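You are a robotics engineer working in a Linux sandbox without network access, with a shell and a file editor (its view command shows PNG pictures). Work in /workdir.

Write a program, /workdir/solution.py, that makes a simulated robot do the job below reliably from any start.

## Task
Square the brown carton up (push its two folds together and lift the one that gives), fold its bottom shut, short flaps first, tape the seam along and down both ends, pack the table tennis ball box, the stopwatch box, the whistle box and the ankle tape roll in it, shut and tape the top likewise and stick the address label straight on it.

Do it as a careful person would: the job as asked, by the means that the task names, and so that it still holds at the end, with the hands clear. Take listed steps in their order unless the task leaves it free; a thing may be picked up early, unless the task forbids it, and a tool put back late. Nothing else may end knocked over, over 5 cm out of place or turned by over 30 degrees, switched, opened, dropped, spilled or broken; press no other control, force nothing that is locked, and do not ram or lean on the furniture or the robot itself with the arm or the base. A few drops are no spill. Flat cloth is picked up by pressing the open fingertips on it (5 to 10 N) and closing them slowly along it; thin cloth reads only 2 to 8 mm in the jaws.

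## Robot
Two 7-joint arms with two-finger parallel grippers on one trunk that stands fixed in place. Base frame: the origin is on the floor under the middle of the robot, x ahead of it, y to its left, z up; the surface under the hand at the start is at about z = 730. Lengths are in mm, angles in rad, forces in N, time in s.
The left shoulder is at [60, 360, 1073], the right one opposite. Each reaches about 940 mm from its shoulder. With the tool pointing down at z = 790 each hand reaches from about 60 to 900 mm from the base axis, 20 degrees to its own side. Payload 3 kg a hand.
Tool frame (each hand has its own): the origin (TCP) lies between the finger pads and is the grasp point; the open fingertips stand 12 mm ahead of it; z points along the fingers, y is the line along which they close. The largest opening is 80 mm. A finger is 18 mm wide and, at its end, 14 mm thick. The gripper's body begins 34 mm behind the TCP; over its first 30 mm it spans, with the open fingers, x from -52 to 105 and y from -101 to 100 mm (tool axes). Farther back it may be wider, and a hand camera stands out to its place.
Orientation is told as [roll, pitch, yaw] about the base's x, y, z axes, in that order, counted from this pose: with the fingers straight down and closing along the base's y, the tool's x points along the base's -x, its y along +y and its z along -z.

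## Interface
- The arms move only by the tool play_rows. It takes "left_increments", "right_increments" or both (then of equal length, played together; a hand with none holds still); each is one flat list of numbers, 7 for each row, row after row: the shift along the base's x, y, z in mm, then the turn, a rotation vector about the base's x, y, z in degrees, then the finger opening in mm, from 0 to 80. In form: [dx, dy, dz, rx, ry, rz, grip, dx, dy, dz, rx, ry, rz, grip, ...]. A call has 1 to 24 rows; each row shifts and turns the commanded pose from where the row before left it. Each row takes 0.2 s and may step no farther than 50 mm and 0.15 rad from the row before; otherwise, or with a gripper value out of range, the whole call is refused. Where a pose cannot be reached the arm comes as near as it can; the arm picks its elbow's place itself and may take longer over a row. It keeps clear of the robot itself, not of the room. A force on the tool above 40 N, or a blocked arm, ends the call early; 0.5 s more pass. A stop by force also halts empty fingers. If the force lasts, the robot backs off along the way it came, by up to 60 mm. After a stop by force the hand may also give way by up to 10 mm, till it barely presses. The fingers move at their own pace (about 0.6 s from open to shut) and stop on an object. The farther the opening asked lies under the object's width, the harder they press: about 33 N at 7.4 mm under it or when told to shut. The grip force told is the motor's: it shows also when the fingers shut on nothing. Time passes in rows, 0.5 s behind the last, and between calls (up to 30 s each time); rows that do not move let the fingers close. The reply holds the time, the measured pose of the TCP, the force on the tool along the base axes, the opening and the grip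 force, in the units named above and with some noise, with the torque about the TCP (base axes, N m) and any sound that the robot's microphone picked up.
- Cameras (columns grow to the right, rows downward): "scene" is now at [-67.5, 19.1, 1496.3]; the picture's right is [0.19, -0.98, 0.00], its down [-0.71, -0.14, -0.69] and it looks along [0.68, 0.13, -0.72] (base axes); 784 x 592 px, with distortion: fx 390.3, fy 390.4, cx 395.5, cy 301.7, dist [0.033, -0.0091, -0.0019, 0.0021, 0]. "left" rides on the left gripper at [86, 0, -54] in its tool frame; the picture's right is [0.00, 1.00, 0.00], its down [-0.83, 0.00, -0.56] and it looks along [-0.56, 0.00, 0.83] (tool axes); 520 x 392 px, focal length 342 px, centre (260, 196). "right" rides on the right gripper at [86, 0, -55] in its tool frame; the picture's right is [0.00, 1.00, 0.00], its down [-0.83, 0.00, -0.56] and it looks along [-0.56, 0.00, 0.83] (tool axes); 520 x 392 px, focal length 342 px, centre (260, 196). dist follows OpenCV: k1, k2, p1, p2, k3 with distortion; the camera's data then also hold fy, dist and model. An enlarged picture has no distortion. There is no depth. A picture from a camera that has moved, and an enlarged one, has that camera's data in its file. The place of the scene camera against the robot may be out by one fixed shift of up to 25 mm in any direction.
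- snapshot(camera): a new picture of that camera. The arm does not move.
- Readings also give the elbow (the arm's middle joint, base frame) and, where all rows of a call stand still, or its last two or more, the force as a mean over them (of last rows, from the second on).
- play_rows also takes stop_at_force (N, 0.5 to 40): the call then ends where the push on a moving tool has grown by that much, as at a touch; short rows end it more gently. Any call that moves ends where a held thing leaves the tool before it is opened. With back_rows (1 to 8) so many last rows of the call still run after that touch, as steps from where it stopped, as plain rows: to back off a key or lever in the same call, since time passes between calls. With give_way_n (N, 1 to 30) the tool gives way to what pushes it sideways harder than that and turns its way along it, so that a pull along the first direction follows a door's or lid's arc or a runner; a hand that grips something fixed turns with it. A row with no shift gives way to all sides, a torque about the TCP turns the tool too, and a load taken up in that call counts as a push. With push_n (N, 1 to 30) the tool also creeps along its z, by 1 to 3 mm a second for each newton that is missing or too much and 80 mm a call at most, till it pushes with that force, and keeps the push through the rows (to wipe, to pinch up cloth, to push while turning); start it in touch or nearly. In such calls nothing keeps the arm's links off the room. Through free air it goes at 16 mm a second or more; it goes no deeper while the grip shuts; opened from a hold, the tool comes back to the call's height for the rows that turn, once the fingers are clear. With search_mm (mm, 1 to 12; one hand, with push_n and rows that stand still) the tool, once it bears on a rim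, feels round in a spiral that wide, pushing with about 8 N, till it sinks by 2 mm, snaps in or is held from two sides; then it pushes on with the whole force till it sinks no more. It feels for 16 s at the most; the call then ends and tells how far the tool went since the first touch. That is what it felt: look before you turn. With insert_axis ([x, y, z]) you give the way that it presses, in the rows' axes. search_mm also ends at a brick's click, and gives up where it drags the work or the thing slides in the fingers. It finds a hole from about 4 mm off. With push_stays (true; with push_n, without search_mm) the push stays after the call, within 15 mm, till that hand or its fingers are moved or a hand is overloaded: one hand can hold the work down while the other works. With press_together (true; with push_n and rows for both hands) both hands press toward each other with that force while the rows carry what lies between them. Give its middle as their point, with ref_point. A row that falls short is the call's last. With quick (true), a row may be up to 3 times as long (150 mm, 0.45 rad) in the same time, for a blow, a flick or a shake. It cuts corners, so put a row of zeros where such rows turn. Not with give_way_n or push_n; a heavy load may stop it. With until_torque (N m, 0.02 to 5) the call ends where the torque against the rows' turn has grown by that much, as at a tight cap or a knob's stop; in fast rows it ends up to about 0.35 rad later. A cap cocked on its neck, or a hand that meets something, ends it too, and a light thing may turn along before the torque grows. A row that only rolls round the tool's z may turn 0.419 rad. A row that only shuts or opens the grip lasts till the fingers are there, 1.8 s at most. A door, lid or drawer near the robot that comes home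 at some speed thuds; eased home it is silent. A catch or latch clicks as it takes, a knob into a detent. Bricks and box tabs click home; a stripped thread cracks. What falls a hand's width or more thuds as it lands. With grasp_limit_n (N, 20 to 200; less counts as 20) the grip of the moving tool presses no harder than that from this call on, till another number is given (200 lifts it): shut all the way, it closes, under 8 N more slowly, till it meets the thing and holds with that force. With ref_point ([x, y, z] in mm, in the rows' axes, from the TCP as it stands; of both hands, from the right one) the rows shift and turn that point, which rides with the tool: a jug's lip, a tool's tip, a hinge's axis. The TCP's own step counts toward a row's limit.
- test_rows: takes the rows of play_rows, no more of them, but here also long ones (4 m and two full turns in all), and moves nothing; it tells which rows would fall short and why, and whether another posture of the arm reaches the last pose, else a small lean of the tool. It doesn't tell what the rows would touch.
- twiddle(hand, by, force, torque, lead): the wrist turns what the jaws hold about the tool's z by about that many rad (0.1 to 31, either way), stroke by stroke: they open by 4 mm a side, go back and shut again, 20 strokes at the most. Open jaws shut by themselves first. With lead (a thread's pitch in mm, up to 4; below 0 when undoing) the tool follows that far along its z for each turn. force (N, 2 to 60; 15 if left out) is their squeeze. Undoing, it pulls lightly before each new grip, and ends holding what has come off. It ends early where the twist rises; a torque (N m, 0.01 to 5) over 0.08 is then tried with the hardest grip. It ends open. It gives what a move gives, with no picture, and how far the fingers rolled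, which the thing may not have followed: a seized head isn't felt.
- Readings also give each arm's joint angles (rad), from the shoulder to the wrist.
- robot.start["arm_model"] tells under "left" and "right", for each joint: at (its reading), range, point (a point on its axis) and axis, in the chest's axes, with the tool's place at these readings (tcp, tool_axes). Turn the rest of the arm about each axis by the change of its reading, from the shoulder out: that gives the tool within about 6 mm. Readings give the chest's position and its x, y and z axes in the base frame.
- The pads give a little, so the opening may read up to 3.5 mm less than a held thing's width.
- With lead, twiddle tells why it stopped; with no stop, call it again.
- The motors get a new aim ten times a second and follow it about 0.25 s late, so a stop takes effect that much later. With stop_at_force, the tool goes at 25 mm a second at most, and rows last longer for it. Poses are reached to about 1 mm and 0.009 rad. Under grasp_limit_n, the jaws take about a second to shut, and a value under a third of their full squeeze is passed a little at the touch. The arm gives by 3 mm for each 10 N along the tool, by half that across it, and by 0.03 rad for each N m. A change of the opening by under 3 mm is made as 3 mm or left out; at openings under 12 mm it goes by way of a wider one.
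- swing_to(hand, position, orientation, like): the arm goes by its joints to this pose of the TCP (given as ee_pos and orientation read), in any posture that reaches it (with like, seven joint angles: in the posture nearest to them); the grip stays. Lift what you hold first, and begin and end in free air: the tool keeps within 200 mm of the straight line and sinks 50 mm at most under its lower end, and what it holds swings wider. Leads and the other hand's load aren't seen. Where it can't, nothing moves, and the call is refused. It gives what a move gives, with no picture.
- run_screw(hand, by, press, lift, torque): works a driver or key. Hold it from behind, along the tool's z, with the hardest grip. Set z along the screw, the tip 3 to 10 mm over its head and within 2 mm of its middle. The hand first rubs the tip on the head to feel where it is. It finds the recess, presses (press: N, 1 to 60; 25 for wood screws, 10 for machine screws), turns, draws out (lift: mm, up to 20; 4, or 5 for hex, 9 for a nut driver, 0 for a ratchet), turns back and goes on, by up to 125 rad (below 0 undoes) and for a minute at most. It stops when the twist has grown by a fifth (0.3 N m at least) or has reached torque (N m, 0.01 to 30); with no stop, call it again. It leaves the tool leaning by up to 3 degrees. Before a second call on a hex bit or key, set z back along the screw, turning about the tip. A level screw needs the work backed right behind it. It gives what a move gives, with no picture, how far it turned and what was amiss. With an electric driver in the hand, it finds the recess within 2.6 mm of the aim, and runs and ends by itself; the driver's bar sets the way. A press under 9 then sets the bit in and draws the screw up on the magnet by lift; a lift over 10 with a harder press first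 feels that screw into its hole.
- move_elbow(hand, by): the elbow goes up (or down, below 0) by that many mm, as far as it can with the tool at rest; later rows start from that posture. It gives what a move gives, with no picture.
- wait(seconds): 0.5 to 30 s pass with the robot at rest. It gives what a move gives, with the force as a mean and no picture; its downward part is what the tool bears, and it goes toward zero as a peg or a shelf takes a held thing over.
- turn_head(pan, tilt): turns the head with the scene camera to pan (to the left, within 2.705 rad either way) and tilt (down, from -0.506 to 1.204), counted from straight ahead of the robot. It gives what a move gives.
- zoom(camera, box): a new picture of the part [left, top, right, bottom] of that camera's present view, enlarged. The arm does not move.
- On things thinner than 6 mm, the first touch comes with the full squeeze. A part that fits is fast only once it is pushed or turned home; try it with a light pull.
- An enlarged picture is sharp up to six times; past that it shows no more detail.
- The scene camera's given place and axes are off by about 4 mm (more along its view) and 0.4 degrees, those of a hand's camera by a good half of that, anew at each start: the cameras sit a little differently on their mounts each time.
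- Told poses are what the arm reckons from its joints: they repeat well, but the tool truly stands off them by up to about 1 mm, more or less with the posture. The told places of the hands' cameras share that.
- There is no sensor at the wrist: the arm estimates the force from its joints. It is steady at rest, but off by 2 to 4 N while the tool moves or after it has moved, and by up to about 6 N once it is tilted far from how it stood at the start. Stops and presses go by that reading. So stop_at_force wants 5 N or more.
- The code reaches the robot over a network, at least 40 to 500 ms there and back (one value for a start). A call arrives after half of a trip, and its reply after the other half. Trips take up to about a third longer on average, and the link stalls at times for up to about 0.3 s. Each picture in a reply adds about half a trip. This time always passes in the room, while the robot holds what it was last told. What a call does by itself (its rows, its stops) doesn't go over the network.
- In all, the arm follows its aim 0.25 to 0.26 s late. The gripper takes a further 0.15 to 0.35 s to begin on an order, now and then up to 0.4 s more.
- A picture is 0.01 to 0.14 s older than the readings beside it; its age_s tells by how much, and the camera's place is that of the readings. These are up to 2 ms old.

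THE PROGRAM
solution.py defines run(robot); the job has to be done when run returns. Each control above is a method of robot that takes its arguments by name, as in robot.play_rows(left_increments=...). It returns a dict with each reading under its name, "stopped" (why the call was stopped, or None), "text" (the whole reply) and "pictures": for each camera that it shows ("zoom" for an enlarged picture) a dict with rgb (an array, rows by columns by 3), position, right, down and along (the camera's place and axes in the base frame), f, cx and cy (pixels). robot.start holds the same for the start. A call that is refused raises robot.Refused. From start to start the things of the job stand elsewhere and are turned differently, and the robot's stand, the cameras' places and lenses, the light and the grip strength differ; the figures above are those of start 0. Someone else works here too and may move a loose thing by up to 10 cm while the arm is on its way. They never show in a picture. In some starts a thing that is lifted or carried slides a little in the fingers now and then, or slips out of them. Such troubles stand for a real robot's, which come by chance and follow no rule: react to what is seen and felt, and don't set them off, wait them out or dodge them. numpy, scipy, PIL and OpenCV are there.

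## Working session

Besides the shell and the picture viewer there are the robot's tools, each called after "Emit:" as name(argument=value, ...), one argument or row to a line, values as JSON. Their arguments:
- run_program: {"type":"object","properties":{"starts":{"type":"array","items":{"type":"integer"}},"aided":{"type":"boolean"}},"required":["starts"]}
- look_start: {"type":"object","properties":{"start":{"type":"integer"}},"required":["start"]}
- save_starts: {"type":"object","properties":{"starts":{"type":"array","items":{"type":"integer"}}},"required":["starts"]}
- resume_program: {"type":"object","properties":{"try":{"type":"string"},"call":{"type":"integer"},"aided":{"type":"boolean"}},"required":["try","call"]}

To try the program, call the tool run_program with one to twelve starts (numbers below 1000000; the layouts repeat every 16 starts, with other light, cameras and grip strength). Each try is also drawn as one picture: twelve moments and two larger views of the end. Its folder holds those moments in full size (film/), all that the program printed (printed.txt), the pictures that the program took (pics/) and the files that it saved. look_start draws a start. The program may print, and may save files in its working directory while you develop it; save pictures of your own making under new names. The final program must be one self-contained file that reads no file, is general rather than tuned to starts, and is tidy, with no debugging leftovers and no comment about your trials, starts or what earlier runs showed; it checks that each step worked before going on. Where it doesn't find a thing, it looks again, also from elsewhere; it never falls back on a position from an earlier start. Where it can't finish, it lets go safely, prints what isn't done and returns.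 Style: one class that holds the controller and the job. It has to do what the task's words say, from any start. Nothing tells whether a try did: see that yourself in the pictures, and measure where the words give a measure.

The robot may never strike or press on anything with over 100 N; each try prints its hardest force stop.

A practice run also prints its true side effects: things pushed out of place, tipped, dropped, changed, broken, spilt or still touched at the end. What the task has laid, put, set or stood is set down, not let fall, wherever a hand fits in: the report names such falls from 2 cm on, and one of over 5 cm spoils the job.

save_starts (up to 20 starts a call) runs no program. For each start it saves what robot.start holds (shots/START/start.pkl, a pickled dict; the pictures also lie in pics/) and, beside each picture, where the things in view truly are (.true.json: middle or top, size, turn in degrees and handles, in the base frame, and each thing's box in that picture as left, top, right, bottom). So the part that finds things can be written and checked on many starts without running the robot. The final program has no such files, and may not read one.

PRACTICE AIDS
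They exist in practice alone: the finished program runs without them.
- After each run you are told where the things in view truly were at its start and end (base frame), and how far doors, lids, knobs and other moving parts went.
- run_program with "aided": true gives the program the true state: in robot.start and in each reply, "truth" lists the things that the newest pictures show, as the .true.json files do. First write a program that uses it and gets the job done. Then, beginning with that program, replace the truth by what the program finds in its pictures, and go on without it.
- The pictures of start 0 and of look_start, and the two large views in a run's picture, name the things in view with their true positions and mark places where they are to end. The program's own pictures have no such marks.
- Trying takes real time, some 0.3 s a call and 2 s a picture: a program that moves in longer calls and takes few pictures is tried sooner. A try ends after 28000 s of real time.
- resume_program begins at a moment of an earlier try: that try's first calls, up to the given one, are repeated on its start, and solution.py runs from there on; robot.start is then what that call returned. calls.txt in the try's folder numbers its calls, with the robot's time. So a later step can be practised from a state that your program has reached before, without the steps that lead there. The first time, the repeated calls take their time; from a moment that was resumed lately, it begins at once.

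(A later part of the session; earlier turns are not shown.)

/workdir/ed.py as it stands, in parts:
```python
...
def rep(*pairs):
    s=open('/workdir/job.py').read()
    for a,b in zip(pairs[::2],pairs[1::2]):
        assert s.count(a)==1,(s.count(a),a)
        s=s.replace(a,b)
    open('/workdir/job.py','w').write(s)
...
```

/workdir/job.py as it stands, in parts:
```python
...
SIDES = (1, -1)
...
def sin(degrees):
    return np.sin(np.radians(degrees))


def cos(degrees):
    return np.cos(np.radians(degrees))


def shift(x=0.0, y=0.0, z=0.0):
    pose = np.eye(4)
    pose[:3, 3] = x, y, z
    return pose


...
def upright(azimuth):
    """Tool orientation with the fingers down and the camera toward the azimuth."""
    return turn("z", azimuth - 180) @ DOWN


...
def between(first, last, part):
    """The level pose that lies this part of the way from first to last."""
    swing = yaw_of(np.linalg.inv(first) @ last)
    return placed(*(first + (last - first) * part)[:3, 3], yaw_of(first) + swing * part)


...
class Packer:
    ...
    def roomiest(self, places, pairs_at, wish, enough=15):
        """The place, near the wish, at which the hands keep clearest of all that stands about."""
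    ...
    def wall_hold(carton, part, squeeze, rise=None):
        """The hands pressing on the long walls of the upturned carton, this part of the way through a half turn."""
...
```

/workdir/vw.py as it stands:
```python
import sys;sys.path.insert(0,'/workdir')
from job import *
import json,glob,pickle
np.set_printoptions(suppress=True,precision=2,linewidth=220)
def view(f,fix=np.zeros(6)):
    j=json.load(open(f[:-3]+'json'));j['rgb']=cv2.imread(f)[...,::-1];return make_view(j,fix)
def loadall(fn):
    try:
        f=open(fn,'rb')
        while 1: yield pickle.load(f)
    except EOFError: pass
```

```bash
cd /workdir && sed -n 700,1040p job.py
```

```text
            guess, swing = lambda view: guess_box(view, good.colour, height), 15
        return self.find(good.name, guess, partial(good_lines, good), 0.42, 200, 24, swing)

    def find_good(self, good):
        """The good as it lies, and its pose; one that has slipped out may have toppled or left its board."""
        fits = {}
        for lying in {good, toppled(good)} if good.name in self.lifted and good.colour != "white" else [good]:
            with suppress(Unseen):
                fits[lying] = self.fit_good(lying, BOARD)
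        if not fits:
            raise Unseen(f"the {good.name} is not to be seen")
        good = max(fits, key=lambda lying: fits[lying].score)
        pose = (self.fit_good(good, TABLE) if bare_wood(self.overview, fits[good].pose) else fits[good]).pose
        self.obstacles[good.name] = [(pose, good.size)]
        return good, pose

    def find_carton(self, folded=(), shear=0):
        """Measure the standing carton, and the angles of the flaps with these numbers, starting from its last pose."""
        lower = 0 if self.carton[2, 3] > CREASE_UPRIGHT + 1 else 90

        def shape(eye):
            return block_lines(carton_blocks(self.flaps, lower), eye, 9)

        for half_width, reach, swing in ((270, 16, 6 + shear / 2), (520, 120, 45)):
            view = self.look(apply(self.carton, (0, 0, -25)), half_width)
            maps = edge_maps(view)
            fit = fit_pose(view, maps, shape, self.carton, reach, swing, shear * (reach < 100))
            if reach > 100:
                view = self.look(apply(fit.pose, (0, 0, -25)), 270)
                maps = edge_maps(view)
            for index in folded:
                self.flaps[index] = flap_angle(view, maps, fit.pose, self.flaps, lower, index)
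            fit = fit_pose(view, maps, shape, fit.pose, 4, 2 + shear / 4, shear)
            if fit.score > 0.34:
                self.carton, self.shear = fit.pose, fit.shear
                return view
        raise Unseen("the carton is not to be seen standing as it should")

    def obstacle_points(self, without=None):
        return np.concatenate([self.clutter] + [block_points(*block) for name, blocks in self.obstacles.items()
                                                if name != without for block in blocks])

    def roomiest(self, places, pairs_at, wish, enough=15):
        """The place, near the wish, at which the hands keep clearest of all that stands about."""
        points = self.obstacle_points()

        def worth(place):
            room = min(hand_clearance(points, *waypoint) for pair in pairs_at(place) for waypoint in pair)
            return min(room, enough) - 0.02 * np.linalg.norm(place[:2, 3] - wish)

        return max(places, key=worth)

    # Setting the carton up

    def survey(self):
        self.robot.turn_head(pan=0.0, tilt=0.85)
        self.home()
        self.scene = self.robot.snapshot(camera="scene")["pictures"]["scene"]
        self.front = table_front(self.look())
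        self.calibrate()

    def take_stock(self):
        """Note what stands where and choose the site at which the carton is worked on."""
        self.overview = self.look()
        self.front = table_front(self.overview)
        self.clutter = table_clutter(self.overview, self.front)
        self.first_place = {"tape gun": self.find_gun(), **{good.name: self.find_good(good)[1] for good in GOODS}}
        self.find_label()
        x = np.clip(585, self.front + 104, self.front + 300)
        sites = [placed(x, y, CREASE_UPTURNED, np.interp(x, (555, 612), (27, 15))) for y in range(-100, 61, 8)]
        self.site = self.roomiest(sites, lambda site: [self.wall_hold(site, part / 6, 0) for part in range(7)], (x, -20))

    def line_up(self):
        """Slide the flat carton to where there is room for a hand at each fold; returns its pose."""
        places = [placed(self.front + x, y, TABLE, -90) for x in range(140, 201, 12) for y in range(-150, 111, 4)]
        places = [place for place in places if block_clearance(self.clutter, place, FLAT_SIZE) > 0] or places
        goal = self.roomiest(places, lambda flat: [self.fold_hold(flat, 0, 2, -6, 6, 6),
                                                   self.fold_hold(flat, 0, 30, 7, 6, 20)],
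                             (560, self.site[1, 3]), 12)
        points = self.obstacle_points()

        def room(flat):
            return min(hand_clearance(points, *waypoint) for waypoint in self.fold_hold(flat, 0, 2, -6, 6, 6))

        for _ in range(6):
            flat = self.find_flat()
            swing = yaw_of(np.linalg.inv(flat) @ goal)
            if apart(flat, goal) < 15 and abs(swing) < 3 and room(flat) > min(room(goal) - 2.5, 4):
                return flat
            self.drag(self.drag_path(flat, goal, min(1, 56 / max(abs(swing), 1))))
        raise Trouble("the flat carton does not slide into place")

    def make_room(self, flat):
        """Ease the boards a little apart with the flat carton if they leave no room for a finger at each fold."""
        beside = self.clutter[abs(self.clutter[:, 0] - flat[0, 3] + 20) < 30, 1] - flat[1, 3]
        gaps = [(side * beside)[side * beside > 0].min(initial=400) - 190 for side in SIDES]
        if sum(gaps) > self.finger_room:
            return False
        push = min((self.finger_room + 18 - sum(gaps)) / 2, 30)
        self.drag([flat, *(shift(y=side * (gap + push)) @ flat for side, gap in zip(SIDES, gaps)), flat])
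        return True

    def drag_path(self, flat, goal, part):
        """Poses that take the flat carton this part of the way to the goal, round the clutter."""
        swing = yaw_of(np.linalg.inv(flat) @ goal) * part
        offsets = grid(range(-72, 73, 6), range(-48, 49, 6))
        path = [flat]
        for done in np.linspace(0, part, int(abs(swing) / 7) + 3)[1:]:
            wish = between(flat, goal, done)
            places = [shift(*offset) @ wish for offset in offsets if wish[0, 3] + offset[0] > self.front + 90]
            path.append(goal if done == 1 else max(places, key=lambda place: (
                min(block_clearance(self.clutter, place, FLAT_SIZE), 8) - 0.03 * apart(place, wish)
                - 0.02 * apart(place, path[-1]))))
        return path

    def drag(self, path):
        """Press on the flat carton with both hands and slide it along the path."""
        across = turn("z", -yaw_of(between(path[0], path[-1], 0.5)))

        def press(place, height):
            return [(place @ across @ shift(0, side * 108, height) @ upright(side * 90), 0) for side in SIDES]

        self.move_both([press(path[0], 170), press(path[0], 35)])
        self.move_both([press(path[0], 18)], speed=2)
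        self.move_both([press(place, 18) for place in path[1:]], speed=10)
        self.move_both([press(path[-1], 170)])
        self.home()

    @staticmethod
    def fold_pair(pose, reach, squeeze, left_tilt, right_tilt):
        """The hands with their fingertips in two opposite folds, which lie at +reach and -reach from the pose."""
        reach = np.multiply(reach, 1 - squeeze / np.linalg.norm(reach))
        return [(pose @ shift(*side * reach) @ turn("x", -side * tilt) @ upright(side * 90) @ shift(9, 0, -11), 26)
                for side, tilt in zip(SIDES, (left_tilt, right_tilt))]

    def fold_hold(self, flat, long_angle, short_angle, squeeze, left_tilt, right_tilt, rise=0):
        """The hands on the folds of the lying carton, its two lower walls raised by these angles."""
        left = 220 * np.array([0, cos(long_angle), sin(long_angle)])
        right = 160 * np.array([0, -cos(short_angle), sin(short_angle)])
        middle = flat @ turn("z", 90) @ shift(-20, 0, 3.7 + rise + (left + right)[2] / 2)
        return self.fold_pair(middle, (left - right) / 2, squeeze, left_tilt, right_tilt)

    def diamond_hold(self, flat, stand, roll, lift=12, slack=0):
        """The hands on the folds of the opened carton, rolled by this angle on its way to the stand.

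        As they give it slack to spring open, they tip up over the things beside it.
        """
        height = lift + 163.5 * cos(roll) + 151 * sin(roll)
        middle = between(flat @ turn("z", 90) @ shift(-20), stand, roll / 90) @ shift(z=height) @ turn("y", roll)
        pair = self.fold_pair(middle, (0, 77.8, -2.2), 4 - slack, 64 + roll / 6, 88)
        return [(pose @ shift(0, -side * 25, 12) @ turn("x", -side * min(slack, 25)) @ shift(0, side * 25, -12), grip)
                for side, (pose, grip) in zip(SIDES, pair)]

    def square_up(self):
        """Push the folds together, lift the one that gives, bend the corners past square and stand the tube up."""
        self.take_stock()
        flat = self.line_up()
        if self.make_room(flat):
            self.take_stock()
            flat = self.line_up()
        lying = partial(self.fold_hold, flat)
        stands = [shift(self.site[0, 3] + x, y, TABLE) for x in (-15, 0, 15) for y in range(-100, 81, 6)]
        stand = self.roomiest(stands, lambda place: [self.diamond_hold(flat, place, *hold) for hold in (
            (60, 12, 0), (90, 0, 0), (90, 0, 15), (90, 0, 60))], self.site[:2, 3])
        rolled = partial(self.diamond_hold, flat, stand)
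        self.move_both([lying(0, 2, -6, 6, 6, rise) for rise in (150, 60)])
        self.move_both([lying(0, 2, -6, 6, 6)], speed=7)
        if max(self.tool(hand)[2, 3] - self.aim[hand][2, 3] for hand in HANDS) > 2.5:
            self.finger_room = 64
            raise Trouble("the fingers do not get down beside the folds")
        self.carry([
            ([lying(0, angle, squeeze, 6, 6) for angle, squeeze in ((2, -6), (2, 8), (5, 10), (10, 11))], 5),
            ([lying(0, 20, 9, 6, 12), lying(0, 30, 7, 6, 20), lying(0, 40, 6, 6, 25), lying(3, 48, 5, 10, 30)], 10),
            *(([lying(*hold)], 10) for hold in ((8, 56, 4, 20, 35), (14, 64, 4, 32, 42), (19, 71, 3, 42, 42))),
            ([lying(24, 76, 3, 50, 50), lying(30, 81, 3, 56, 56)], 12),
            ([lying(38, 85, 3, 60, 60), lying(46.6, 88.4, 3, 64, 64), lying(46.6, 88.4, 4, 64, 88)], 8),
            ([rolled(roll) for roll in range(0, 91, 9)] + [rolled(90, lift=0)], 17)])
        self.move_both([rolled(90, 0, 12), rolled(90, 0, 25), rolled(90, 0, 60), rolled(90, 20, 80)], speed=8)
        self.move_both([rolled(90, 170, 95)])
        self.home()
        self.carton = placed(*stand[:2, 3], CREASE_UPTURNED, 51)
        self.find_carton(shear=16)

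    def bring_to_site(self):
        """Carry the open carton by its two long flaps to the site, with the seam pointing away from the robot."""
        upturned = self.carton[2, 3] > CREASE_UPRIGHT + 1
        for _ in range(3):
            self.find_carton(shear=16 * upturned)
            start, skew = self.carton, self.shear
            goal = placed(*self.site[:2, 3], start[2, 3], yaw_of(self.site))
            if apart(start, goal) < 12 and abs(yaw_of(start) - yaw_of(goal)) < 3 + abs(skew) / 2:
                return

            def pinch(part, rise, opening):
                lean = skew * (1 - part / 2)
                return [(between(start, goal, part) @ shift(side * (70 + 81.8 * sin(lean)), side * 81.8 * cos(lean), 72 + rise)
                         @ upright(90 - 90 * side), opening) for side in SIDES]

            self.move_both([pinch(0, 80, 36), pinch(0, 30, 36)])
            self.move_both([pinch(0, 0, 36)], speed=15)
            self.move_both([pinch(0, 0, 0)], hold=3, grasp_limit_n=20)
            if min(map(self.width, HANDS)) < 1:
                raise Trouble("the fingers missed a long flap")
            self.move_both([pinch(part, 5, 0) for part in np.linspace(0, 1, 12)] + [pinch(1, 0, 0)], speed=21)
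            self.carton = goal
            self.move_both([pinch(1, 0, 24)], hold=2)
            self.move_both([pinch(1, 70, 24)])
            self.home()
        raise Trouble("the carton does not stay where it is put")

    # Folding

    def fold_short_flaps(self):
        """Stroke each short flap in by its edge, well past level, since it springs back by half."""
        def edge(end, angle, radius=80, press=0.0, beyond=0):
            spot = shift(end * (110 - radius * sin(angle) - beyond), -12, radius * cos(angle) - press)
            return self.carton @ spot @ turn("x", 15) @ upright(90) @ shift(9, 0, -12), 0

        self.find_carton((0, 1), 12 * (self.flaps[0] == 0))
        for index, end in enumerate((-1, 1)):
            if self.flaps[index] > 52:
                continue
            first = max(int(self.flaps[index]), 0)
            self.move(right=[edge(end, 0, 150), edge(end, first, 90)])
            self.move(right=[edge(end, angle, 80, 3 - angle / 20) for angle in range(first, 91, 5)]
                      + [edge(end, angle, 67, -1.5, 13) for angle in range(95, 126, 5)], speed=10)
            self.flaps[index] = 62
            self.move(right=[edge(end, angle, 67, -1.5, 13) for angle in (120, 110, 100)]
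                      + [edge(end, 90, 85, -20), edge(end, 90, 100, -130)], speed=20)
            self.move(right=shift(0, -90, 20) @ self.aim["right"])
            self.find_carton([index], 6)
            if self.flaps[index] < 50:
                raise Trouble("a short flap did not stay folded")

    def fold_long_flaps(self):
        """Fold the left long flap in while the right hand holds the short ones down, then the right long flap."""
        def holder(x, y, z):
            return self.carton @ shift(x, y, z) @ turn("x", 20) @ upright(90) @ shift(9, 0, -12)

        def left_edge(angle, press):
            spot = shift(-92, 81.5 - 80 * sin(angle), 4 + 80 * cos(angle) - press)
            return self.carton @ spot @ turn("x", -22) @ turn("y", -22) @ upright(90) @ shift(0, -40, -12), 80

        def right_edge(angle, press):
            return self.carton @ shift(0, 80 * sin(angle) - 81.5, 16 + 80 * cos(angle) - press) @ upright(-90), 0

        def stroke(edge, first, last):
            return [edge(angle, 3 - angle / 20) for angle in range(first, last + 1, 5)]

        def release(edge):
            return [edge(angle, -3) for angle in range(80, 30, -10)] + [edge(30, -70)]

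        self.find_carton((2, 3))
        if self.flaps[2] < 32:
            first = max(self.flaps[2], 0)
            self.move(right=[(holder(0, -15, 140), 80), holder(0, -15, 70)], hold=1)
            self.move(right=holder(0, -15, 0), speed=10)
            self.move(left=[left_edge(first, -60), left_edge(first, -6)])
            self.move(left=stroke(left_edge, first, 50), speed=10)
            self.move(right=[holder(10, -25, 130), (holder(40, -130, 160), 0)], speed=20)
            self.move(left=stroke(left_edge, 55, 90), speed=10)
            self.flaps[2] = 44
            self.move(left=release(left_edge), speed=20)
            self.home()
            self.find_carton([2])
        if self.flaps[3] < 32:
            first = max(self.flaps[3], 0)
            self.move(right=[right_edge(first, -50), right_edge(first, -6)])
            self.move(right=stroke(right_edge, first, 90), speed=10)
            self.flaps[3] = 44
            self.move(right=release(right_edge), speed=20)
            self.home()
            self.find_carton([3])
        if min(self.flaps[2:]) < 32:
            raise Trouble("a long flap did not stay folded")

    # Taping

    def take_gun(self):
        for _ in range(3):
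            gun = self.find_gun()
            grasp = gun_grasp(gun)
            self.set_grip("right", 46)
            self.swing("right", shift(z=60) @ grasp)
            view = self.wrist_view("right")
            handle = top_view(view, colour_mask(view, "red"), gun @ shift(z=14), range(0, 56, 4), (-2, 0, 2))
            if handle.mean() > 0.5 and not self.move(right=grasp, speed=5, stop_at_force=12):
                self.set_grip("right", 0, grasp_limit_n=200)
                if 18 < self.width("right") < 26:
                    self.taken_from["right"] = gun_grasp(self.first_place["tape gun"])
                else:
                    self.set_grip("right", 46)
            self.move(right=shift(z=70) @ grasp, speed=10)
            self.swing("right", HOME["right"])
            if "right" in self.taken_from:
                return
        raise Trouble("the tape gun could not be taken")

    def hold_long_flaps(self):
        """Press both long flaps down at the near end, one finger on each, following their arcs."""
        def fingers(angle, press):
            spot = shift(-62, 0, 4 + 66 * cos(angle) + 3.5 * sin(angle) - press)
            opening = 2 * (80 - 66 * sin(angle) + 3.5 * cos(angle)) / cos(27)
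            return self.carton @ spot @ turn("z", -27) @ turn("y", -25) @ DOWN @ shift(-9, 0, -12), min(opening, 80)

        self.move(left=[fingers(40, -60), fingers(40, -14)], hold=1)
        self.move(left=[fingers(angle, (angle - 40) / 10) for angle in np.linspace(40, 90, 17)] + [fingers(90, 10)],
                  speed=10)

    def roller_at(self, x, z, slope):
        """The pose of the right hand with the gun's roller here and its handle rising by the slope."""
        return gun_grasp(self.carton @ shift(x, 0, z) @ turn("y", slope) @ turn("x", 90) @ shift(-234, 34))

    def roll(self, path, speed=8):
        self.move(right=[self.roller_at(*spot) for spot in path], speed=speed)

    def start_tape(self):
        """Press the roller on the far wall till the tape is heard to take hold; returns the x that was needed."""
        for x in range(121, 104, -2):
            self.roll([(x, -40, 84)], 4)
            if self.heard("rip"):
                return x
        raise Trouble("the tape does not take hold")

    def tape_seam(self):
        """Roll one strip up the far wall, along the seam and down the near wall, and cut it on the gun's blade."""
        def steady(x, y, z):
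            return self.carton @ shift(x, y, z) @ turn("x", -30) @ upright(90) @ shift(-9, 0, -12), 70

        if min(self.flaps) == 90 and self.taped():
            return
        self.take_gun()
        self.find_carton()
        self.hold_long_flaps()
        waiting = self.roller_at(145, 40, 80)
        self.move(right=[shift(-50, -235, 0) @ waiting, waiting])
        self.roll([(138, -40, 84), (130, -40, 84)], 15)
        x = self.start_tape()
        self.roll([(x - 2, -40, 84), (x - 4, -20, 81), (x - 7, 6, 76), (104, 15.5, 78), (50, 15.5, 80)])
        self.move(left=[self.aim["left"] @ shift(z=-40), steady(-70, 120, 80), steady(0, 60, 35), steady(0, 58, 16)])
        self.move(left=steady(0, 58, -4), speed=3)
```

```bash
cd /workdir && sed -n 1040,1364p job.py; cat mk.sh; cat dev.py
```

```text
        self.move(left=steady(0, 58, -4), speed=3)
        self.roll([(-85, 15.5, 80)])
        self.flaps = [90, 90, 90, 90]
        self.roll([*np.linspace((-85, 15.5, 80), (-105, 16.5, 52), 6), (-114, 15, 50), (-123, 10, 48), (-127, 2, 46),
                   (-125, -4, 41), (-120, -5, 34), (-119, -5, 27), (-118, -5, 20), (-114.5, -25, 20)], 14)
        self.roll(np.linspace((-116.5, -28, 26), (-118.5, -34, 51), 7), 10)
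        self.roll([(-150, -38, 51), (-180, 50, 80)], 20)
        self.put_gun_back()
        self.move(left=[steady(0, 58, 30), steady(0, 150, 120)])
        self.home()
        if not self.taped():
            raise Trouble("the tape does not cover the seam and both ends")

    def taped(self):
        """Whether the tape covers the seam and both ends; the far one shows only to a hand's camera."""
        view = self.find_carton()
        self.move(left=[self.carton @ shift(60, 60, 130) @ upright(80), self.carton @ shift(90, 0, 45) @ upright(0)])
        far_view = self.wrist_view("left")
        self.home()
        parts = [taped_part(view, self.carton @ shift(z=6), np.arange(-104, 105, 4.0))] + [
            taped_part(seen, self.carton @ shift(end * 113.5) @ turn("y", 90), np.arange(4, 27, 2.0))
            for seen, end in ((view, -1), (far_view, 1))]
        return min(parts) > 0.8

    # Turning over

    @staticmethod
    def wall_hold(carton, part, squeeze, rise=None):
        """The hands pressing on the long walls of the upturned carton, this part of the way through a half turn."""
        angle = 180 * part
        height = CREASE_UPTURNED - 47 + (CREASE_UPRIGHT + 2 - CREASE_UPTURNED) * part
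        if rise is None:
            clear = TABLE + 12 + 160 * sin(angle) + max(131 * cos(angle), -54.5 * cos(angle))
            rise = max(clear - height, 10)
        middle = placed(*carton[:2, 3], height + rise, yaw_of(carton)) @ turn("y", angle)
        pitch = 24 * part - 12
        edge = 8 * np.clip(pitch / 3, -1, 1)
        return [(middle @ shift(0, side * (83.5 - squeeze), -30 - edge) @ turn("x", -side * (90 + pitch))
                 @ upright(side * 90) @ shift(-edge, 0, -11.5), 70) for side in SIDES]

    def turn_over(self):
        """Stand the carton on its taped bottom."""
        self.find_carton()
        hold = partial(self.wall_hold, self.carton)
        self.move_both([[self.carton @ shift(0, side * 230, 120) @ upright(side * 90) for side in SIDES]])
        self.carry([([hold(0, -30, 120), hold(0, -12, 70), hold(0, -12, 0)], 30),
                    ([hold(0, 5.5, 0), hold(0, 5.5, 12)], 6),
                    ([hold(part, 5.5) for part in np.linspace(0, 1, 24)], 25),
                    ([hold(1, 5.5, 0)], 6)])
        self.carton = shift(z=CREASE_UPRIGHT - CREASE_UPTURNED) @ self.carton
        self.flaps = [0, 0, 0, 0]
        self.move_both([hold(1, -12, 0)], speed=8)
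        self.move_both([hold(1, -20, 40), hold(1, -60, 230)])
        self.home()

    # Packing

    def neighbours(self, good):
        """Points on all that stands up round a good, the open carton too."""
        points = np.concatenate([self.obstacle_points(without=good.name)] + [
            block_points(self.carton @ pose, size) for pose, size in carton_blocks(self.flaps, 90)])
        return points[points[:, 2] > BOARD]

    @staticmethod
    def plan_grasp(good, pose, points, anywhere=False, leans=(0, -5, 5, -10, 10, 15, 20)):
        """The grasp from above that keeps the hand clearest of the points, as (room, pose, opening).

        Unless it may be anywhere on the good, it is one with which the good fits into the carton. No room is told
        for a grasp that leans so far that the good would sit askew in the fingers.
        """
        azimuths, half = [(yaw_of(pose) - 40) % 180 + 40], good.size[0] / 2
        offsets = [offset for offset in range(-55, 56, 5)
                   if abs(offset) <= half - 12 and (anywhere or abs(offset + 10) + half < 66)]
        if good.colour == "white":
            azimuths, offsets = range(70, 191, 15), [0]
        tilts = (15, 25, -5, -25) if anywhere else (15,)
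        choices = []
        for azimuth, offset, lean, tilt, play in itertools.product(azimuths, offsets, leans, tilts, (26, 20, 14)):
            top = placed(*pose[:3, 3], azimuth - 90) @ shift(0, offset, good.size[2] / 2 - 3)
            grasp = top @ turn("y", lean) @ turn("x", tilt) @ upright(90), good.size[1] + play
            room = min(hand_clearance(points, *grasp), 7)
            cramp = max(WRIST_RADIUS - np.linalg.norm(apply(grasp[0], (0, 0, -210))[:2] - LEFT_SHOULDER), 0)
            worth = room + 0.1 * (play - abs(lean)) - 0.01 * (abs(tilt - 15) + abs(offset)) - 0.015 * cramp ** 2
            choices.append((worth, (room if lean <= 10 and cramp < 15 else 0, *grasp)))
        return max(choices, key=lambda choice: choice[0])[1]

    def grasp(self, good, pose, anywhere, sure):
        """Close the left hand on a good; unless its pose is sure, look first. Returns whether the hand holds it."""
        _, grasp, opening = self.plan_grasp(good, pose, self.neighbours(good), anywhere)
        self.move(left=(shift(z=190) @ grasp, opening))
        self.move(left=shift(z=32) @ grasp, speed=15)
        if sure or seen_off(self.wrist_view("left"), good, pose) < 12:
            self.move(left=grasp, speed=4, stop_at_force=9)
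        if apart(self.aim["left"], grasp) < 6:
            self.set_grip("left", 0, grasp_limit_n=20)
            if -5.5 < self.width("left") - good.size[1] < (7 if anywhere else 3.5):
                self.taken_from["left"] = grasp
                self.lifted.add(good.name)
                return True
            self.set_grip("left", opening)
        return False

    def free_place(self, good, pose, grasp):
        """Where the hand sets a good down to grasp it better: on the bare table or where a good stood at first."""
        points = self.neighbours(good)
        lying = placed(0, 0, good.size[2] / 2, yaw_of(pose))
        held = np.linalg.inv(pose) @ grasp
        places = [shift(x, y, TABLE) @ lying for x in np.arange(self.front + 70, 760, 15) for y in range(-200, 461, 15)]
        places = [place for place in places if np.linalg.norm(place[:2, 3] - LEFT_SHOULDER) < 720
                  and apart(place, self.carton) > 180 and block_clearance(self.clutter, place, good.size) > 8]
        places += [shift(*self.first_place[other.name][:2, 3], BOARD) @ lying @ shift(x, y) for other in GOODS
                   for x in np.linspace(-0.45, 0.45, 9) * good.size[0] for y in range(-12, 13, 6)]
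        for place in sorted(places, key=partial(apart, pose)):
            if (block_clearance(points, place, good.size) > 6
                    and hand_clearance(points, place @ held, good.size[1] + 24) > 2
                    and (place[2, 3] > TABLE + lying[2, 3] or bare_wood(self.overview, place))
                    and self.plan_grasp(good, place, points, leans=[0])[0] > 6.5):
                return place @ held
        return grasp

    def take(self, good):
        """Lift a good; one that is hemmed in is first set down at a free place. Returns the good as it is held."""
        last = np.eye(4)
        for attempt in range(6):
            for other in GOODS[GOODS.index(good) + 1:]:
                with suppress(Unseen):
                    self.find_good(other)
            lying, pose = self.find_good(good)
            hemmed_in = self.plan_grasp(lying, pose, self.neighbours(good))[0] < 4.5 and attempt % 3 < 2
            if self.grasp(lying, pose, anywhere=hemmed_in, sure=apart(pose, last) < 4):
                self.move(left=shift(z=45) @ self.aim["left"], speed=10)
                if not hemmed_in:
                    self.move(left=shift(z=990 - self.aim["left"][2, 3]) @ self.aim["left"])
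                    return lying
                self.taken_from["left"] = self.free_place(lying, pose, self.taken_from["left"])
                self.put_good_back()
            self.home("left")
            last = pose
        raise Trouble(f"the {good.name} could not be taken")

    def inside(self, z, lean=0, x=0, y=-8, tilt=15):
        """A pose of the left hand in the carton's opening, with its body along the seam."""
        spot = shift(x - 69 * sin(lean), y, z - CREASE_UPRIGHT)
        return self.carton @ spot @ turn("y", lean) @ turn("x", tilt) @ upright(90)

    def way_in(self):
        """The way that takes black box, camera and wrist past the edges of the long flaps, one after the other."""
        return [self.inside(z, y=y, tilt=tilt) for z, y, tilt in (
            (975, -6, 10), (880, -6, 10), (846, -12, 10), (838, -19, 10), (828, -19, 10), (820, -11, 10))]

    def pack(self, good):
        try:
            good = self.take(good)
        except Unseen:
            if good.name not in self.lifted:
                raise
        else:
            self.set_down(good)
        for _ in range(3):
            x = self.packed_at(good)
            if not good.shove or abs(x) - good.size[1] / 2 > 44:
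                break
            self.home()
            self.find_carton()
            self.move(left=(self.way_in()[0], 0))
            self.enter()
            self.shove(good)
            self.move(left=self.way_in()[::-1], speed=20)
        self.home()

    def enter(self):
        if self.move(left=self.way_in()[1:], speed=5, stop_at_force=14):
            raise Trouble("the hand does not get past the flaps")

    def set_down(self, good):
        self.find_carton()
        side = -np.sign(good.lean) if good.shove else 0
        self.move(left=self.way_in()[0])
        self.enter()
        lowering = [self.inside(808, y=-11, tilt=12), self.inside(good.height + 10, good.lean, 3 * side),
                    self.inside(good.height, good.lean, 3 * side)]
        self.move(left=lowering, speed=5, stop_at_force=14)
        height = self.aim["left"][2, 3]
        if height > good.height + 25:
            self.move(left=self.way_in()[::-1], speed=15)
            raise Trouble(f"the {good.name} did not get down into the carton")
        self.set_grip("left", good.size[1] + 20)
        del self.taken_from["left"], self.obstacles[good.name]
        self.move(left=[self.inside(height + 12, good.lean, -side), self.inside(height + 25, good.lean / 2)], speed=10)
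        if good.shove:
            self.shove(good)
        self.move(left=self.way_in()[::-1], speed=20)

    def shove(self, good):
        """Push a good toward the end of the carton by opening the fingers beside it."""
        first, last, low = good.shove
        self.move(left=(self.inside(good.height + 25, first), 0), speed=15, hold=3)
        self.aim["left"] = self.tool("left")  # The hand is free here, so this takes out its sag.
        if not self.move(left=self.inside(low, first), speed=5, stop_at_force=12):
            pose = self.inside(low, last, -3 * np.sign(good.lean))
            self.move(left=[(pose, opening) for opening in (0, *range(20, 81, 10))], speed=7, hold=1)
            self.set_grip("left", 56)

    def packed_at(self, good):
        """Look down into the carton and tell how far along the seam the good lies."""
        self.move(left=(self.way_in()[0], 80))
        view = self.wrist_view("left")
        mask = colour_mask(view if good.colour == "white" else without_glare(view), good.colour)
        xs = np.arange(-110, 111, 2.0)
        rows, _ = np.nonzero(top_view(view, mask, self.carton @ shift(z=-55), xs, np.arange(-80, 81, 2.0)))
        if len(rows) < 100:
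            raise Unseen(f"the {good.name} is not to be seen in the carton")
        return np.percentile(xs[rows], (5, 95)).mean()

    # Labelling

    @staticmethod
    def label_pinch(tip, pitch, opening, finger):
        """The left hand with the tip of its upper (1) or lower (-1) finger here, swung aside to spare the wrist."""
        return (tip @ turn("y", pitch - 90) @ upright(90) @ turn("y", 25) @ shift(0, -finger * opening / 2, -12),
                opening)

    def fit_label(self, pose, reach, swing):
        view = self.look(pose[:3, 3], 150)
        return fit_pose(view, edge_maps(view), partial(box_lines, LABEL_SIZE), pose, reach, swing)

    def take_label(self):
        """Pinch the label's free end, which stands out from the feeder, and peel it off."""
        label = self.find_label()
        end = label @ shift(-57)

        def tips(*spots):
            return [self.label_pinch(end @ shift(x, 0, z), 40, opening, 1) for x, z, opening in spots]

        self.move(left=[self.label_pinch(placed(*apply(end, (-40, 0, 110)), 30), 50, 24, 1), *tips((-20, 60, 24))])
        if self.move(left=tips((-15, 40, 24), (-5, 6, 24), (14, 6, 24), (14, 3, 24)), speed=5, stop_at_force=14):
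            raise Trouble("something stands in the way to the label")
        self.move(left=tips((14, 3, 20), (14, 3, 16), (14, 3, 12), (15, 5, 8), (16, 9, 4), (17, 12, 0)), hold=2,
                  grasp_limit_n=20)
        self.lifted.add("address label")
        for waypoint in tips((18, 18, 0), (21, 35, 0), (28, 55, 0), (40, 80, 0), (45, 120, 0)):
            with suppress(Slipped):  # The fingers only shut fully as the label straightens, which can feel like a slip.
                self.move(left=waypoint, speed=6)
        self.taken_from["left"] = tips((17, 12, 0))[0][0]
        self.move(left=self.label_pinch(placed(*apply(end, (20, -20, 170)), 20), 45, 0, 1))
        if self.fit_label(label, 3, 2).score > 0.7:
            raise Trouble("the label stayed on the feeder")

    def lay_label(self):
        """Lay the label along the left long flap; the right hand pins its far end while the left comes off the glue."""
        self.find_carton()
        try:
            self.take_label()
        except Unseen:
            if "address label" not in self.lifted:  # Once off the feeder, it clings to a finger.
                raise
        aside = shift(60, -120) @ HOME["right"]
        spot = self.carton @ shift(*LABEL_SPOT)

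        def tip(x, z, opening=0):
            return self.label_pinch(spot @ shift(x - 61, 0, z), 52, opening, -1)

        def pin(x, y, z):
            return spot @ shift(x, y, z) @ turn("z", 20) @ turn("x", 40) @ upright(90) @ shift(9, 47, -12), 80

        self.move(right=aside)
        self.move(left=[tip(55, 130), tip(55, 90)], speed=25)
        self.move(left=[tip(42, 70), tip(30, 50), tip(22, 30), tip(19, 22)], speed=6)
        self.move(right=[pin(50, -150, 90), pin(45, -30, 22)], speed=25)
        self.move(right=[pin(40, -12, 6), pin(40, -12, -4)], speed=3, hold=1)
        self.move(left=[tip(19, 22, opening) for opening in (4, 8, 12, 16)], hold=2)
        del self.taken_from["left"]
        self.move(left=[tip(5, 20, 16), tip(-15, 20, 16), tip(-40, 30, 16)], speed=5)
        self.move(right=[pin(42, -16, 12), pin(50, -150, 90), aside], speed=25)
        self.move(left=tip(-40, 100, 16))

    def press_label(self):
        """Press the label on from end to end and see that it lies straight."""
        spot = self.carton @ shift(*LABEL_SPOT)
        self.move(left=(spot @ shift(z=70) @ upright(90), 0))
        for x in (38, 0, -38):
            self.move(left=[spot @ shift(x, 0, z) @ upright(90) for z in (30, 20)], speed=15)
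            self.move(left=spot @ shift(x, 0, 7) @ upright(90), speed=3, hold=1)
            self.move(left=spot @ shift(x, 0, 30) @ upright(90))
        self.home()
        self.find_carton()
        fit = self.fit_label(self.carton @ shift(*LABEL_SPOT), 25, 15)
        if fit.score < 0.5 or abs(yaw_of(fit.pose) - yaw_of(self.carton)) > 5:
            raise Trouble("the label is not to be seen straight on the carton")

    # The job

    def work(self):
        steps = [("look the table over", self.survey), ("square the carton up", self.square_up)]
        for end in ("bottom", "top"):
            steps += [(f"set the carton straight for its {end}", self.bring_to_site),
                      (f"fold the short {end} flaps", self.fold_short_flaps),
                      (f"fold the long {end} flaps", self.fold_long_flaps), (f"tape the {end}", self.tape_seam)]
            if end == "bottom":
                steps += [("turn the carton over", self.turn_over)]
                steps += [(f"pack the {good.name}", partial(self.pack, good)) for good in GOODS]
        steps += [("lay the label on", self.lay_label), ("press the label down", self.press_label)]
        for number, (name, step) in enumerate(steps):
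            if not any(self.attempt(name, step) for _ in range(4)):
                print("Not done:", ", ".join(name for name, _ in steps[number:]))
                return
        print("The carton is packed, taped and labelled.")

    def attempt(self, name, step):
        try:
            step()
            return True
        except (Trouble, self.robot.Refused) as trouble:
            print(f"Could not {name}: {trouble}")
        for _ in range(2):
            try:
                self.let_go()
                break
            except (Trouble, self.robot.Refused) as trouble:
                print(f"Could not take the hands away: {trouble}")
        return False


def run(robot):
    Packer(robot).work()
#!/bin/bash
# usage: mk.sh "python config lines"   (no args => clean build)
if [ $# -eq 0 ]; then cp job.py solution.py; else cat job.py dev.py > solution.py; echo "$1" >> solution.py; fi
python3 -c "import ast;ast.parse(open('solution.py').read())"


# ---------------- development only ----------------
import pickle, traceback, time, sys, os, glob
np.set_printoptions(suppress=True, linewidth=200)
def print(*a): open('out.txt','a').write(' '.join(map(str,a))+'\n')
_fit_pose=fit_pose;LAST={}
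def fit_pose(*a,**k):
    LAST['prev']=LAST.get('fit');LAST['fit']=_fit_pose(*a,**k);return LAST['fit']
_taped=taped_part
def taped_part(*a):
    r=_taped(*a);print('  taped',round(r,2));return r
_off=seen_off
def seen_off(*a):
    r=_off(*a);print('  P still',r<12,round(r,1));return r
class Stop(Exception): pass
class Spy:
    def __init__(s,r):
        s.r=r;s.start=r.start;s.Refused=r.Refused;s.T={};s.at={};s.home={};s.now={};s.n=0;s.t=r.start.get('t');s.note(r.start)
    def note(s,x):
        if x.get('truth'):
            s.now={t['name']:t for t in x['truth']};s.T.update(s.now)
            for n,t in s.now.items():
                if 'carton' in n or 'plug' in n or 'lead' in n: continue
                c=np.array(t['centre']);o=s.at.setdefault(n,c);h=s.home.setdefault(n,c)
                if np.abs(c-o).max()>2.5 and not('red tape' in n and max(c[2],o[2])>775) and np.abs(o-h).max()<110 and abs(c[2]-h[2])<25 and np.abs(c-h).max()<130: print(f'  ~ c{s.n}',n,'moved',f0(c-o),'t',t.get('tilt'));s.at[n]=c
        s.t=x.get('t',s.t)
    def __getattr__(s,name):
        def call(**k):
            s.n+=1;x=getattr(s.r,name)(**k);s.note(x)
            extra=[l for l in x['text'].split('\n') if not l.startswith(('t:','left_','right_','chest','head','left joints','right joints','truth','stops so far','hardest press'))]
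            if extra and name not in('zoom','snapshot','move_elbow'): print(f'  ! c{s.n}',' | '.join(extra).replace('the force on the tool ','').replace('the commanded pose','cp')[:170])
            return x
        return call
def f1(v): return '('+','.join(f'{x:.1f}' for x in v)+')'
def f0(v): return '('+','.join(f'{x:.0f}' for x in v)+')'
def err(P,T,sym=360):
    D=np.linalg.inv(T)@P;return f1([D[0,3],D[1,3],(yaw_of(D)+sym/2)%sym-sym/2])
def true_carton(T):
    t=T.get('brown carton')
    if not t: return None
    yaw=(t['yaw']+45)%180-45;P=placed(*t['centre'],yaw);o=T.get('brown carton back wall');sh=0
    if o:
        d=local(P,o['centre']);sh=np.degrees(np.arctan(d[0]/d[1]));return P@shift(d[0]/2,d[1]/2,47),sh
    return P@shift(0,-81.75,47),None
class Dev(Packer):
    def move(s,left=None,right=None,**k):
        f=sys._getframe(1)
        while f.f_code.co_name in('move_both','roll','set_grip','carry'): f=f.f_back
        try: return Packer.move(s,left,right,**k)
        finally:
            for h,p in zip(HANDS,(left,right)):
                if p is None: continue
                T=s.tool(h);x=''
                if h=='right' and h in s.taken_from: x='Tq'+str(s.state['right_torque'])
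                print(f'    {h[0].upper()} {f.f_code.co_name}:{f.f_lineno} c{s.robot.n}',f0(T[:3,3]),'e',f1((T-s.aim[h])[:3,3]),'F',f0(s.state[h+'_force']),'w',s.width(h),'ey',round(s.state[h+'_elbow'][1]),'q',f1(s.state[h+'_joint angles']),x)
            pickle.dump((s.robot.n,{k:getattr(s,k) for k in('aim','grip','carton','flaps','taken_from')}),open('aims.pkl','ab'))
            if f.f_code.co_name in WATCH: s.peek()
    def peek(s,half=300):
        if s.scene is None: return
        s.look(s.carton[:3,3] if s.carton is not None else (560,0,780),half)
        if 'pack' in (s.cur or ''): a=s.robot.now;s.wrist_view('left');s.robot.now={**a,**s.robot.now}
        s.truth()
        g=s.robot.now.get('red tape gun')
        if g and 'right' in s.taken_from: G=s.tool('right')@np.linalg.inv(gun_grasp(np.eye(4)));print('  G gun in hand',f0(local(G,g['handles'][0])),f0(local(G,g['centre'])-(93,17,0)),'ff',s.state['right_finger_force'])
    def truth(s):
        T=s.robot.now;o=[];c=true_carton(T)
        for n,t in sorted(T.items()):
            if 'now' in t and ('flap' in n and 2.5<abs(t['now']) and abs(t['now']-90)>.9 or 'left wall' in n and abs(t['now']-90)>1.5): o.append(''.join(w[0] for w in n.split()[2:])+f"={t['now']:.0f}")
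            elif c and n in [g.name for g in GOODS]+['address label'] and np.abs(local(c[0],t['centre'])[:2]).max()<125: o.append(f"{n[:4]}{f0([*local(c[0],t['centre'])[:2],t['foot_top_z'][0]])}y{(t['yaw']-yaw_of(c[0]))%180-90:.0f}t{t['tilt']}")
        print('  T',c and f0([*c[0][:3,3],yaw_of(c[0])]),'t',T.get('brown carton',{}).get('tilt'),*o)
    def find(s,name,*a,**k):
        P=None
        try:
            F=Packer.find(s,name,*a,**k);P=F.pose;return F
        finally:
            T=s.robot.T;e=''
            try:
                if name=='flat carton': e=err(P,placed(*T['brown carton left wall']['centre'][:2],730,T['brown carton inside']['yaw'])@shift(110))
                elif name=='tape gun': t=T['red tape gun'];e=err(P@shift(50),placed(*t['handles'][0],t['yaw'])@shift(50))
                else: t=T[name];e=err(P,placed(*t['centre'],t['yaw']+90*('label' in name)),180)+f" z{t['foot_top_z'][0]} t{t['tilt']}"
            except Exception: pass
            print('  P',name,None if P is None else f0([*P[:2,3],yaw_of(P)]),f"s{LAST['fit'].score:.2f}",'err',e)
    def packed_at(s,g):
        r=Packer.packed_at(s,g);print('  P packed',r);s.truth();return r
    def press_label(s):
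        try: Packer.press_label(s)
        finally: print('  P label',round(LAST['fit'].score,2),err(LAST['fit'].pose,s.carton));s.truth()
    def find_carton(s,*a,**k):
        g=(s.carton,list(s.flaps));s.keep=[]
        try: return Packer.find_carton(s,*a,**k)
        finally:
            c=true_carton(s.robot.now);f=LAST['fit']
            print(f'  P carton c{s.robot.n} s{f.score:.2f}',f0([*f.pose[:2,3],yaw_of(f.pose)]),'err',c and err(f.pose,c[0],180),f'shear {f.shear:.1f}/{c and c[1] and round(c[1],1)}',s.flaps,'WIDE'*(len(s.keep)>1));s.truth()
            pickle.dump(dict(guess=g,args=(a,k),views=[tuple(v._replace(rgb=cv2.imencode('.png',v.rgb)[1])) for v in s.keep],truth=s.robot.now,n=s.robot.n),open('carton.pkl','ab'));s.keep=[]
    def look(s,*a,**k):
        v=Packer.look(s,*a,**k);s.keep=getattr(s,'keep',[])[-3:]+[v];return v
    def roomiest(s,places,pairs_at,*a):
        P=Packer.roomiest(s,places,pairs_at,*a);pts=s.obstacle_points()
        print('  PLAN',f0([*P[:2,3],yaw_of(P)]),'front',s.front,'room',[f0([hand_clearance(pts,*w) for w in pair]) for pair in pairs_at(P)]);return P
    def key(s): return np.r_[s.state['left_ee_pos'],s.state['right_ee_pos'],s.state['t']]
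    def attempt(s,name,step):
        if s.skip and name!=s.skip or ONLY and not any(k in name for k in ONLY): return True
        s.skip=None
        if UNTIL and UNTIL in name: raise Stop
        if s.robot.n and s.cur!=name:
            s.state=s.robot.wait(seconds=.5)
            pickle.dump((s.key(),name,s.robot.n,{k:(tuple(v) if k=='overview' and v else v) for k,v in vars(s).items() if k not in('robot','state','keep','skip','cur')}),open('stage.pkl','ab'))
        s.cur=name
        print(f'== {name} c{s.robot.n} t{s.robot.t} real{time.time()-T0:.0f}')
        def wrapped():
            try: step()
            except Exception:
                print('  X',' < '.join(f'{f.name}:{f.lineno}' for f in traceback.extract_tb(sys.exc_info()[2])[1:-2][::-1]));s.peek(420);raise
        ok=Packer.attempt(s,name,wrapped)
        s.fails+=not ok
        if s.fails>FAILS: raise Stop
        return ok
def loadall(fn):
    try:
        f=open(fn,'rb')
        while 1: yield pickle.load(f)
    except Exception: pass
def run(robot):
    global T0;T0=time.time()
    d=Dev(Spy(robot));d.skip=d.cur=None;d.fails=0
    if AT:
        _,d.cur,_,st=[x for x in loadall(f'/workdir/runs/{AT[0]}/stage.pkl') if x[2]<=AT[1]][-1];vars(d).update(st);d.robot.n=AT[1];d.fails=0
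        d.aim={h:d.tool(h) for h in HANDS}
        for n,v in loadall(f'/workdir/runs/{AT[0]}/aims.pkl'):
            if AT[1]-2<=n<=AT[1]: vars(d).update(v)
        d.overview=d.overview and View(*d.overview)
    elif robot.start['t']>1:
        best=(3,)
        for fn in sorted(glob.glob('/workdir/runs/*/stage.pkl')):
            f=open(fn,'rb')
            try:
                while 1:
                    x=pickle.load(f);e=np.abs(x[0]-d.key()).max()
                    if e<best[0]: best=(e,x)
            except Exception: pass
        _,d.skip,d.robot.n,st=best[1];vars(d).update(st);d.cur=d.skip;d.fails=0
        d.overview=d.overview and View(*d.overview)
    try: main(d)
    except Stop: print('STOP')
    except Exception: print(traceback.format_exc()[-700:])
    print(f'END t{d.robot.t} real{time.time()-T0:.0f}')
def main(d): d.work()
AT=None;WATCH=();ONLY=();UNTIL=None;FAILS=9
```

```bash
cd /workdir && awk 'length>120{print FILENAME":"FNR": "length}' job.py; cat ed.py; cat s.sh; cat tails.py
```

```text
job.py:770: 121
job.py:895: 127
import sys
def rep(*pairs):
    s=open('/workdir/job.py').read()
    for a,b in zip(pairs[::2],pairs[1::2]):
        assert s.count(a)==1,(s.count(a),a)
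        s=s.replace(a,b)
    open('/workdir/job.py','w').write(s)
def fn(name,text):
    """replace def name (method or function) by text"""
    import ast
    s=open('/workdir/job.py').read();L=s.split('\n');t=ast.parse(s)
    nodes=[n for n in t.body if isinstance(n,ast.FunctionDef)]+[m for n in t.body if isinstance(n,ast.ClassDef) for m in n.body if isinstance(m,ast.FunctionDef)]
    n,=[n for n in nodes if n.name==name];a=min([n.lineno]+[d.lineno for d in n.decorator_list])
    L[a-1:n.end_lineno]=text.strip('\n').split('\n');open('/workdir/job.py','w').write('\n'.join(L))
#!/bin/bash
# summary of a run number: s.sh 043 [grep-regex] [width] [from-regex]
for d in runs/$1_*; do echo "## $d"; sed -n "/${4:-.}/,\$p" $d/out.txt | grep -E "${2:-^(  !|  ~|  X|Could|Not|The c|Trace|END|  taped 0|  P label|  P still F|.*WIDE)}" | grep -v -E "heard: (rip,? ?)+$|wrist leant on something, up to (1[0-4]|[0-9]) N|heard: snap$|address label moved|gun moved \(-?[0-6],-?[0-6],[01]\)" | sed -E 's/ ey -?[0-9]+ q \([^)]*\)//; s/^ +//' | sed -E "s#; cp (now lies|is now).*##; s#changed by as much as was asked#touch#" | awk '{k=$0; gsub(/[0-9.]+/,"",k); if(++n[k]<=3) print}' | cut -c1-${3:-150}; done
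from vw import *
from job import *
import glob,sys,re
def tail(v,c,end):
    xs=np.arange(4,100,1.0);P=c@shift(end*113.5)@turn('y',90)
    return round(taped_part(v,P,xs)*96+10)
for d in sorted(glob.glob(f'runs/{sys.argv[1]}_*')):
    rs=[r for r in loadall(d+'/carton.pkl') if r['guess'][1][2]==90 and r['guess'][0][2,3]>900]
    if not rs: continue
    r=rs[0];v=View(*r['views'][-1]);v=v._replace(rgb=cv2.imdecode(v.rgb,1));c=r['guess'][0]
    L=sorted(glob.glob(d+'/pics/*left.png'))[1:]
    print(d[-7:],'near',tail(v,c,-1),'far',L and tail(view(L[0]),c,1),re.findall(r'R tape_seam:99[79].* w ([\d.]+)',open(d+'/out.txt').read())[:2])
```

```bash
cd /workdir && python3 - <<'E'
from ed import *
rep('''        self.site = self.roomiest(sites, lambda site: [self.wall_hold(site, part / 6, 0) for part in range(7)], (x, -20))''',
'''        self.site = self.roomiest(sites, lambda site: [self.wall_hold(site, part / 6, 0) for part in range(7)],
                                  (x, -20))''',
'''                return [(between(start, goal, part) @ shift(side * (70 + 81.8 * sin(lean)), side * 81.8 * cos(lean), 72 + rise)
                         @ upright(90 - 90 * side), opening) for side in SIDES]''',
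'''                x, y = 70 + 81.8 * sin(lean), 81.8 * cos(lean)
                return [(between(start, goal, part) @ shift(side * x, side * y, 72 + rise) @ upright(90 - 90 * side),
                         opening) for side in SIDES]''')
E
awk 'length>120' job.py; ./mk.sh; cp job.py job_072.py
```

```text
(no output)
```

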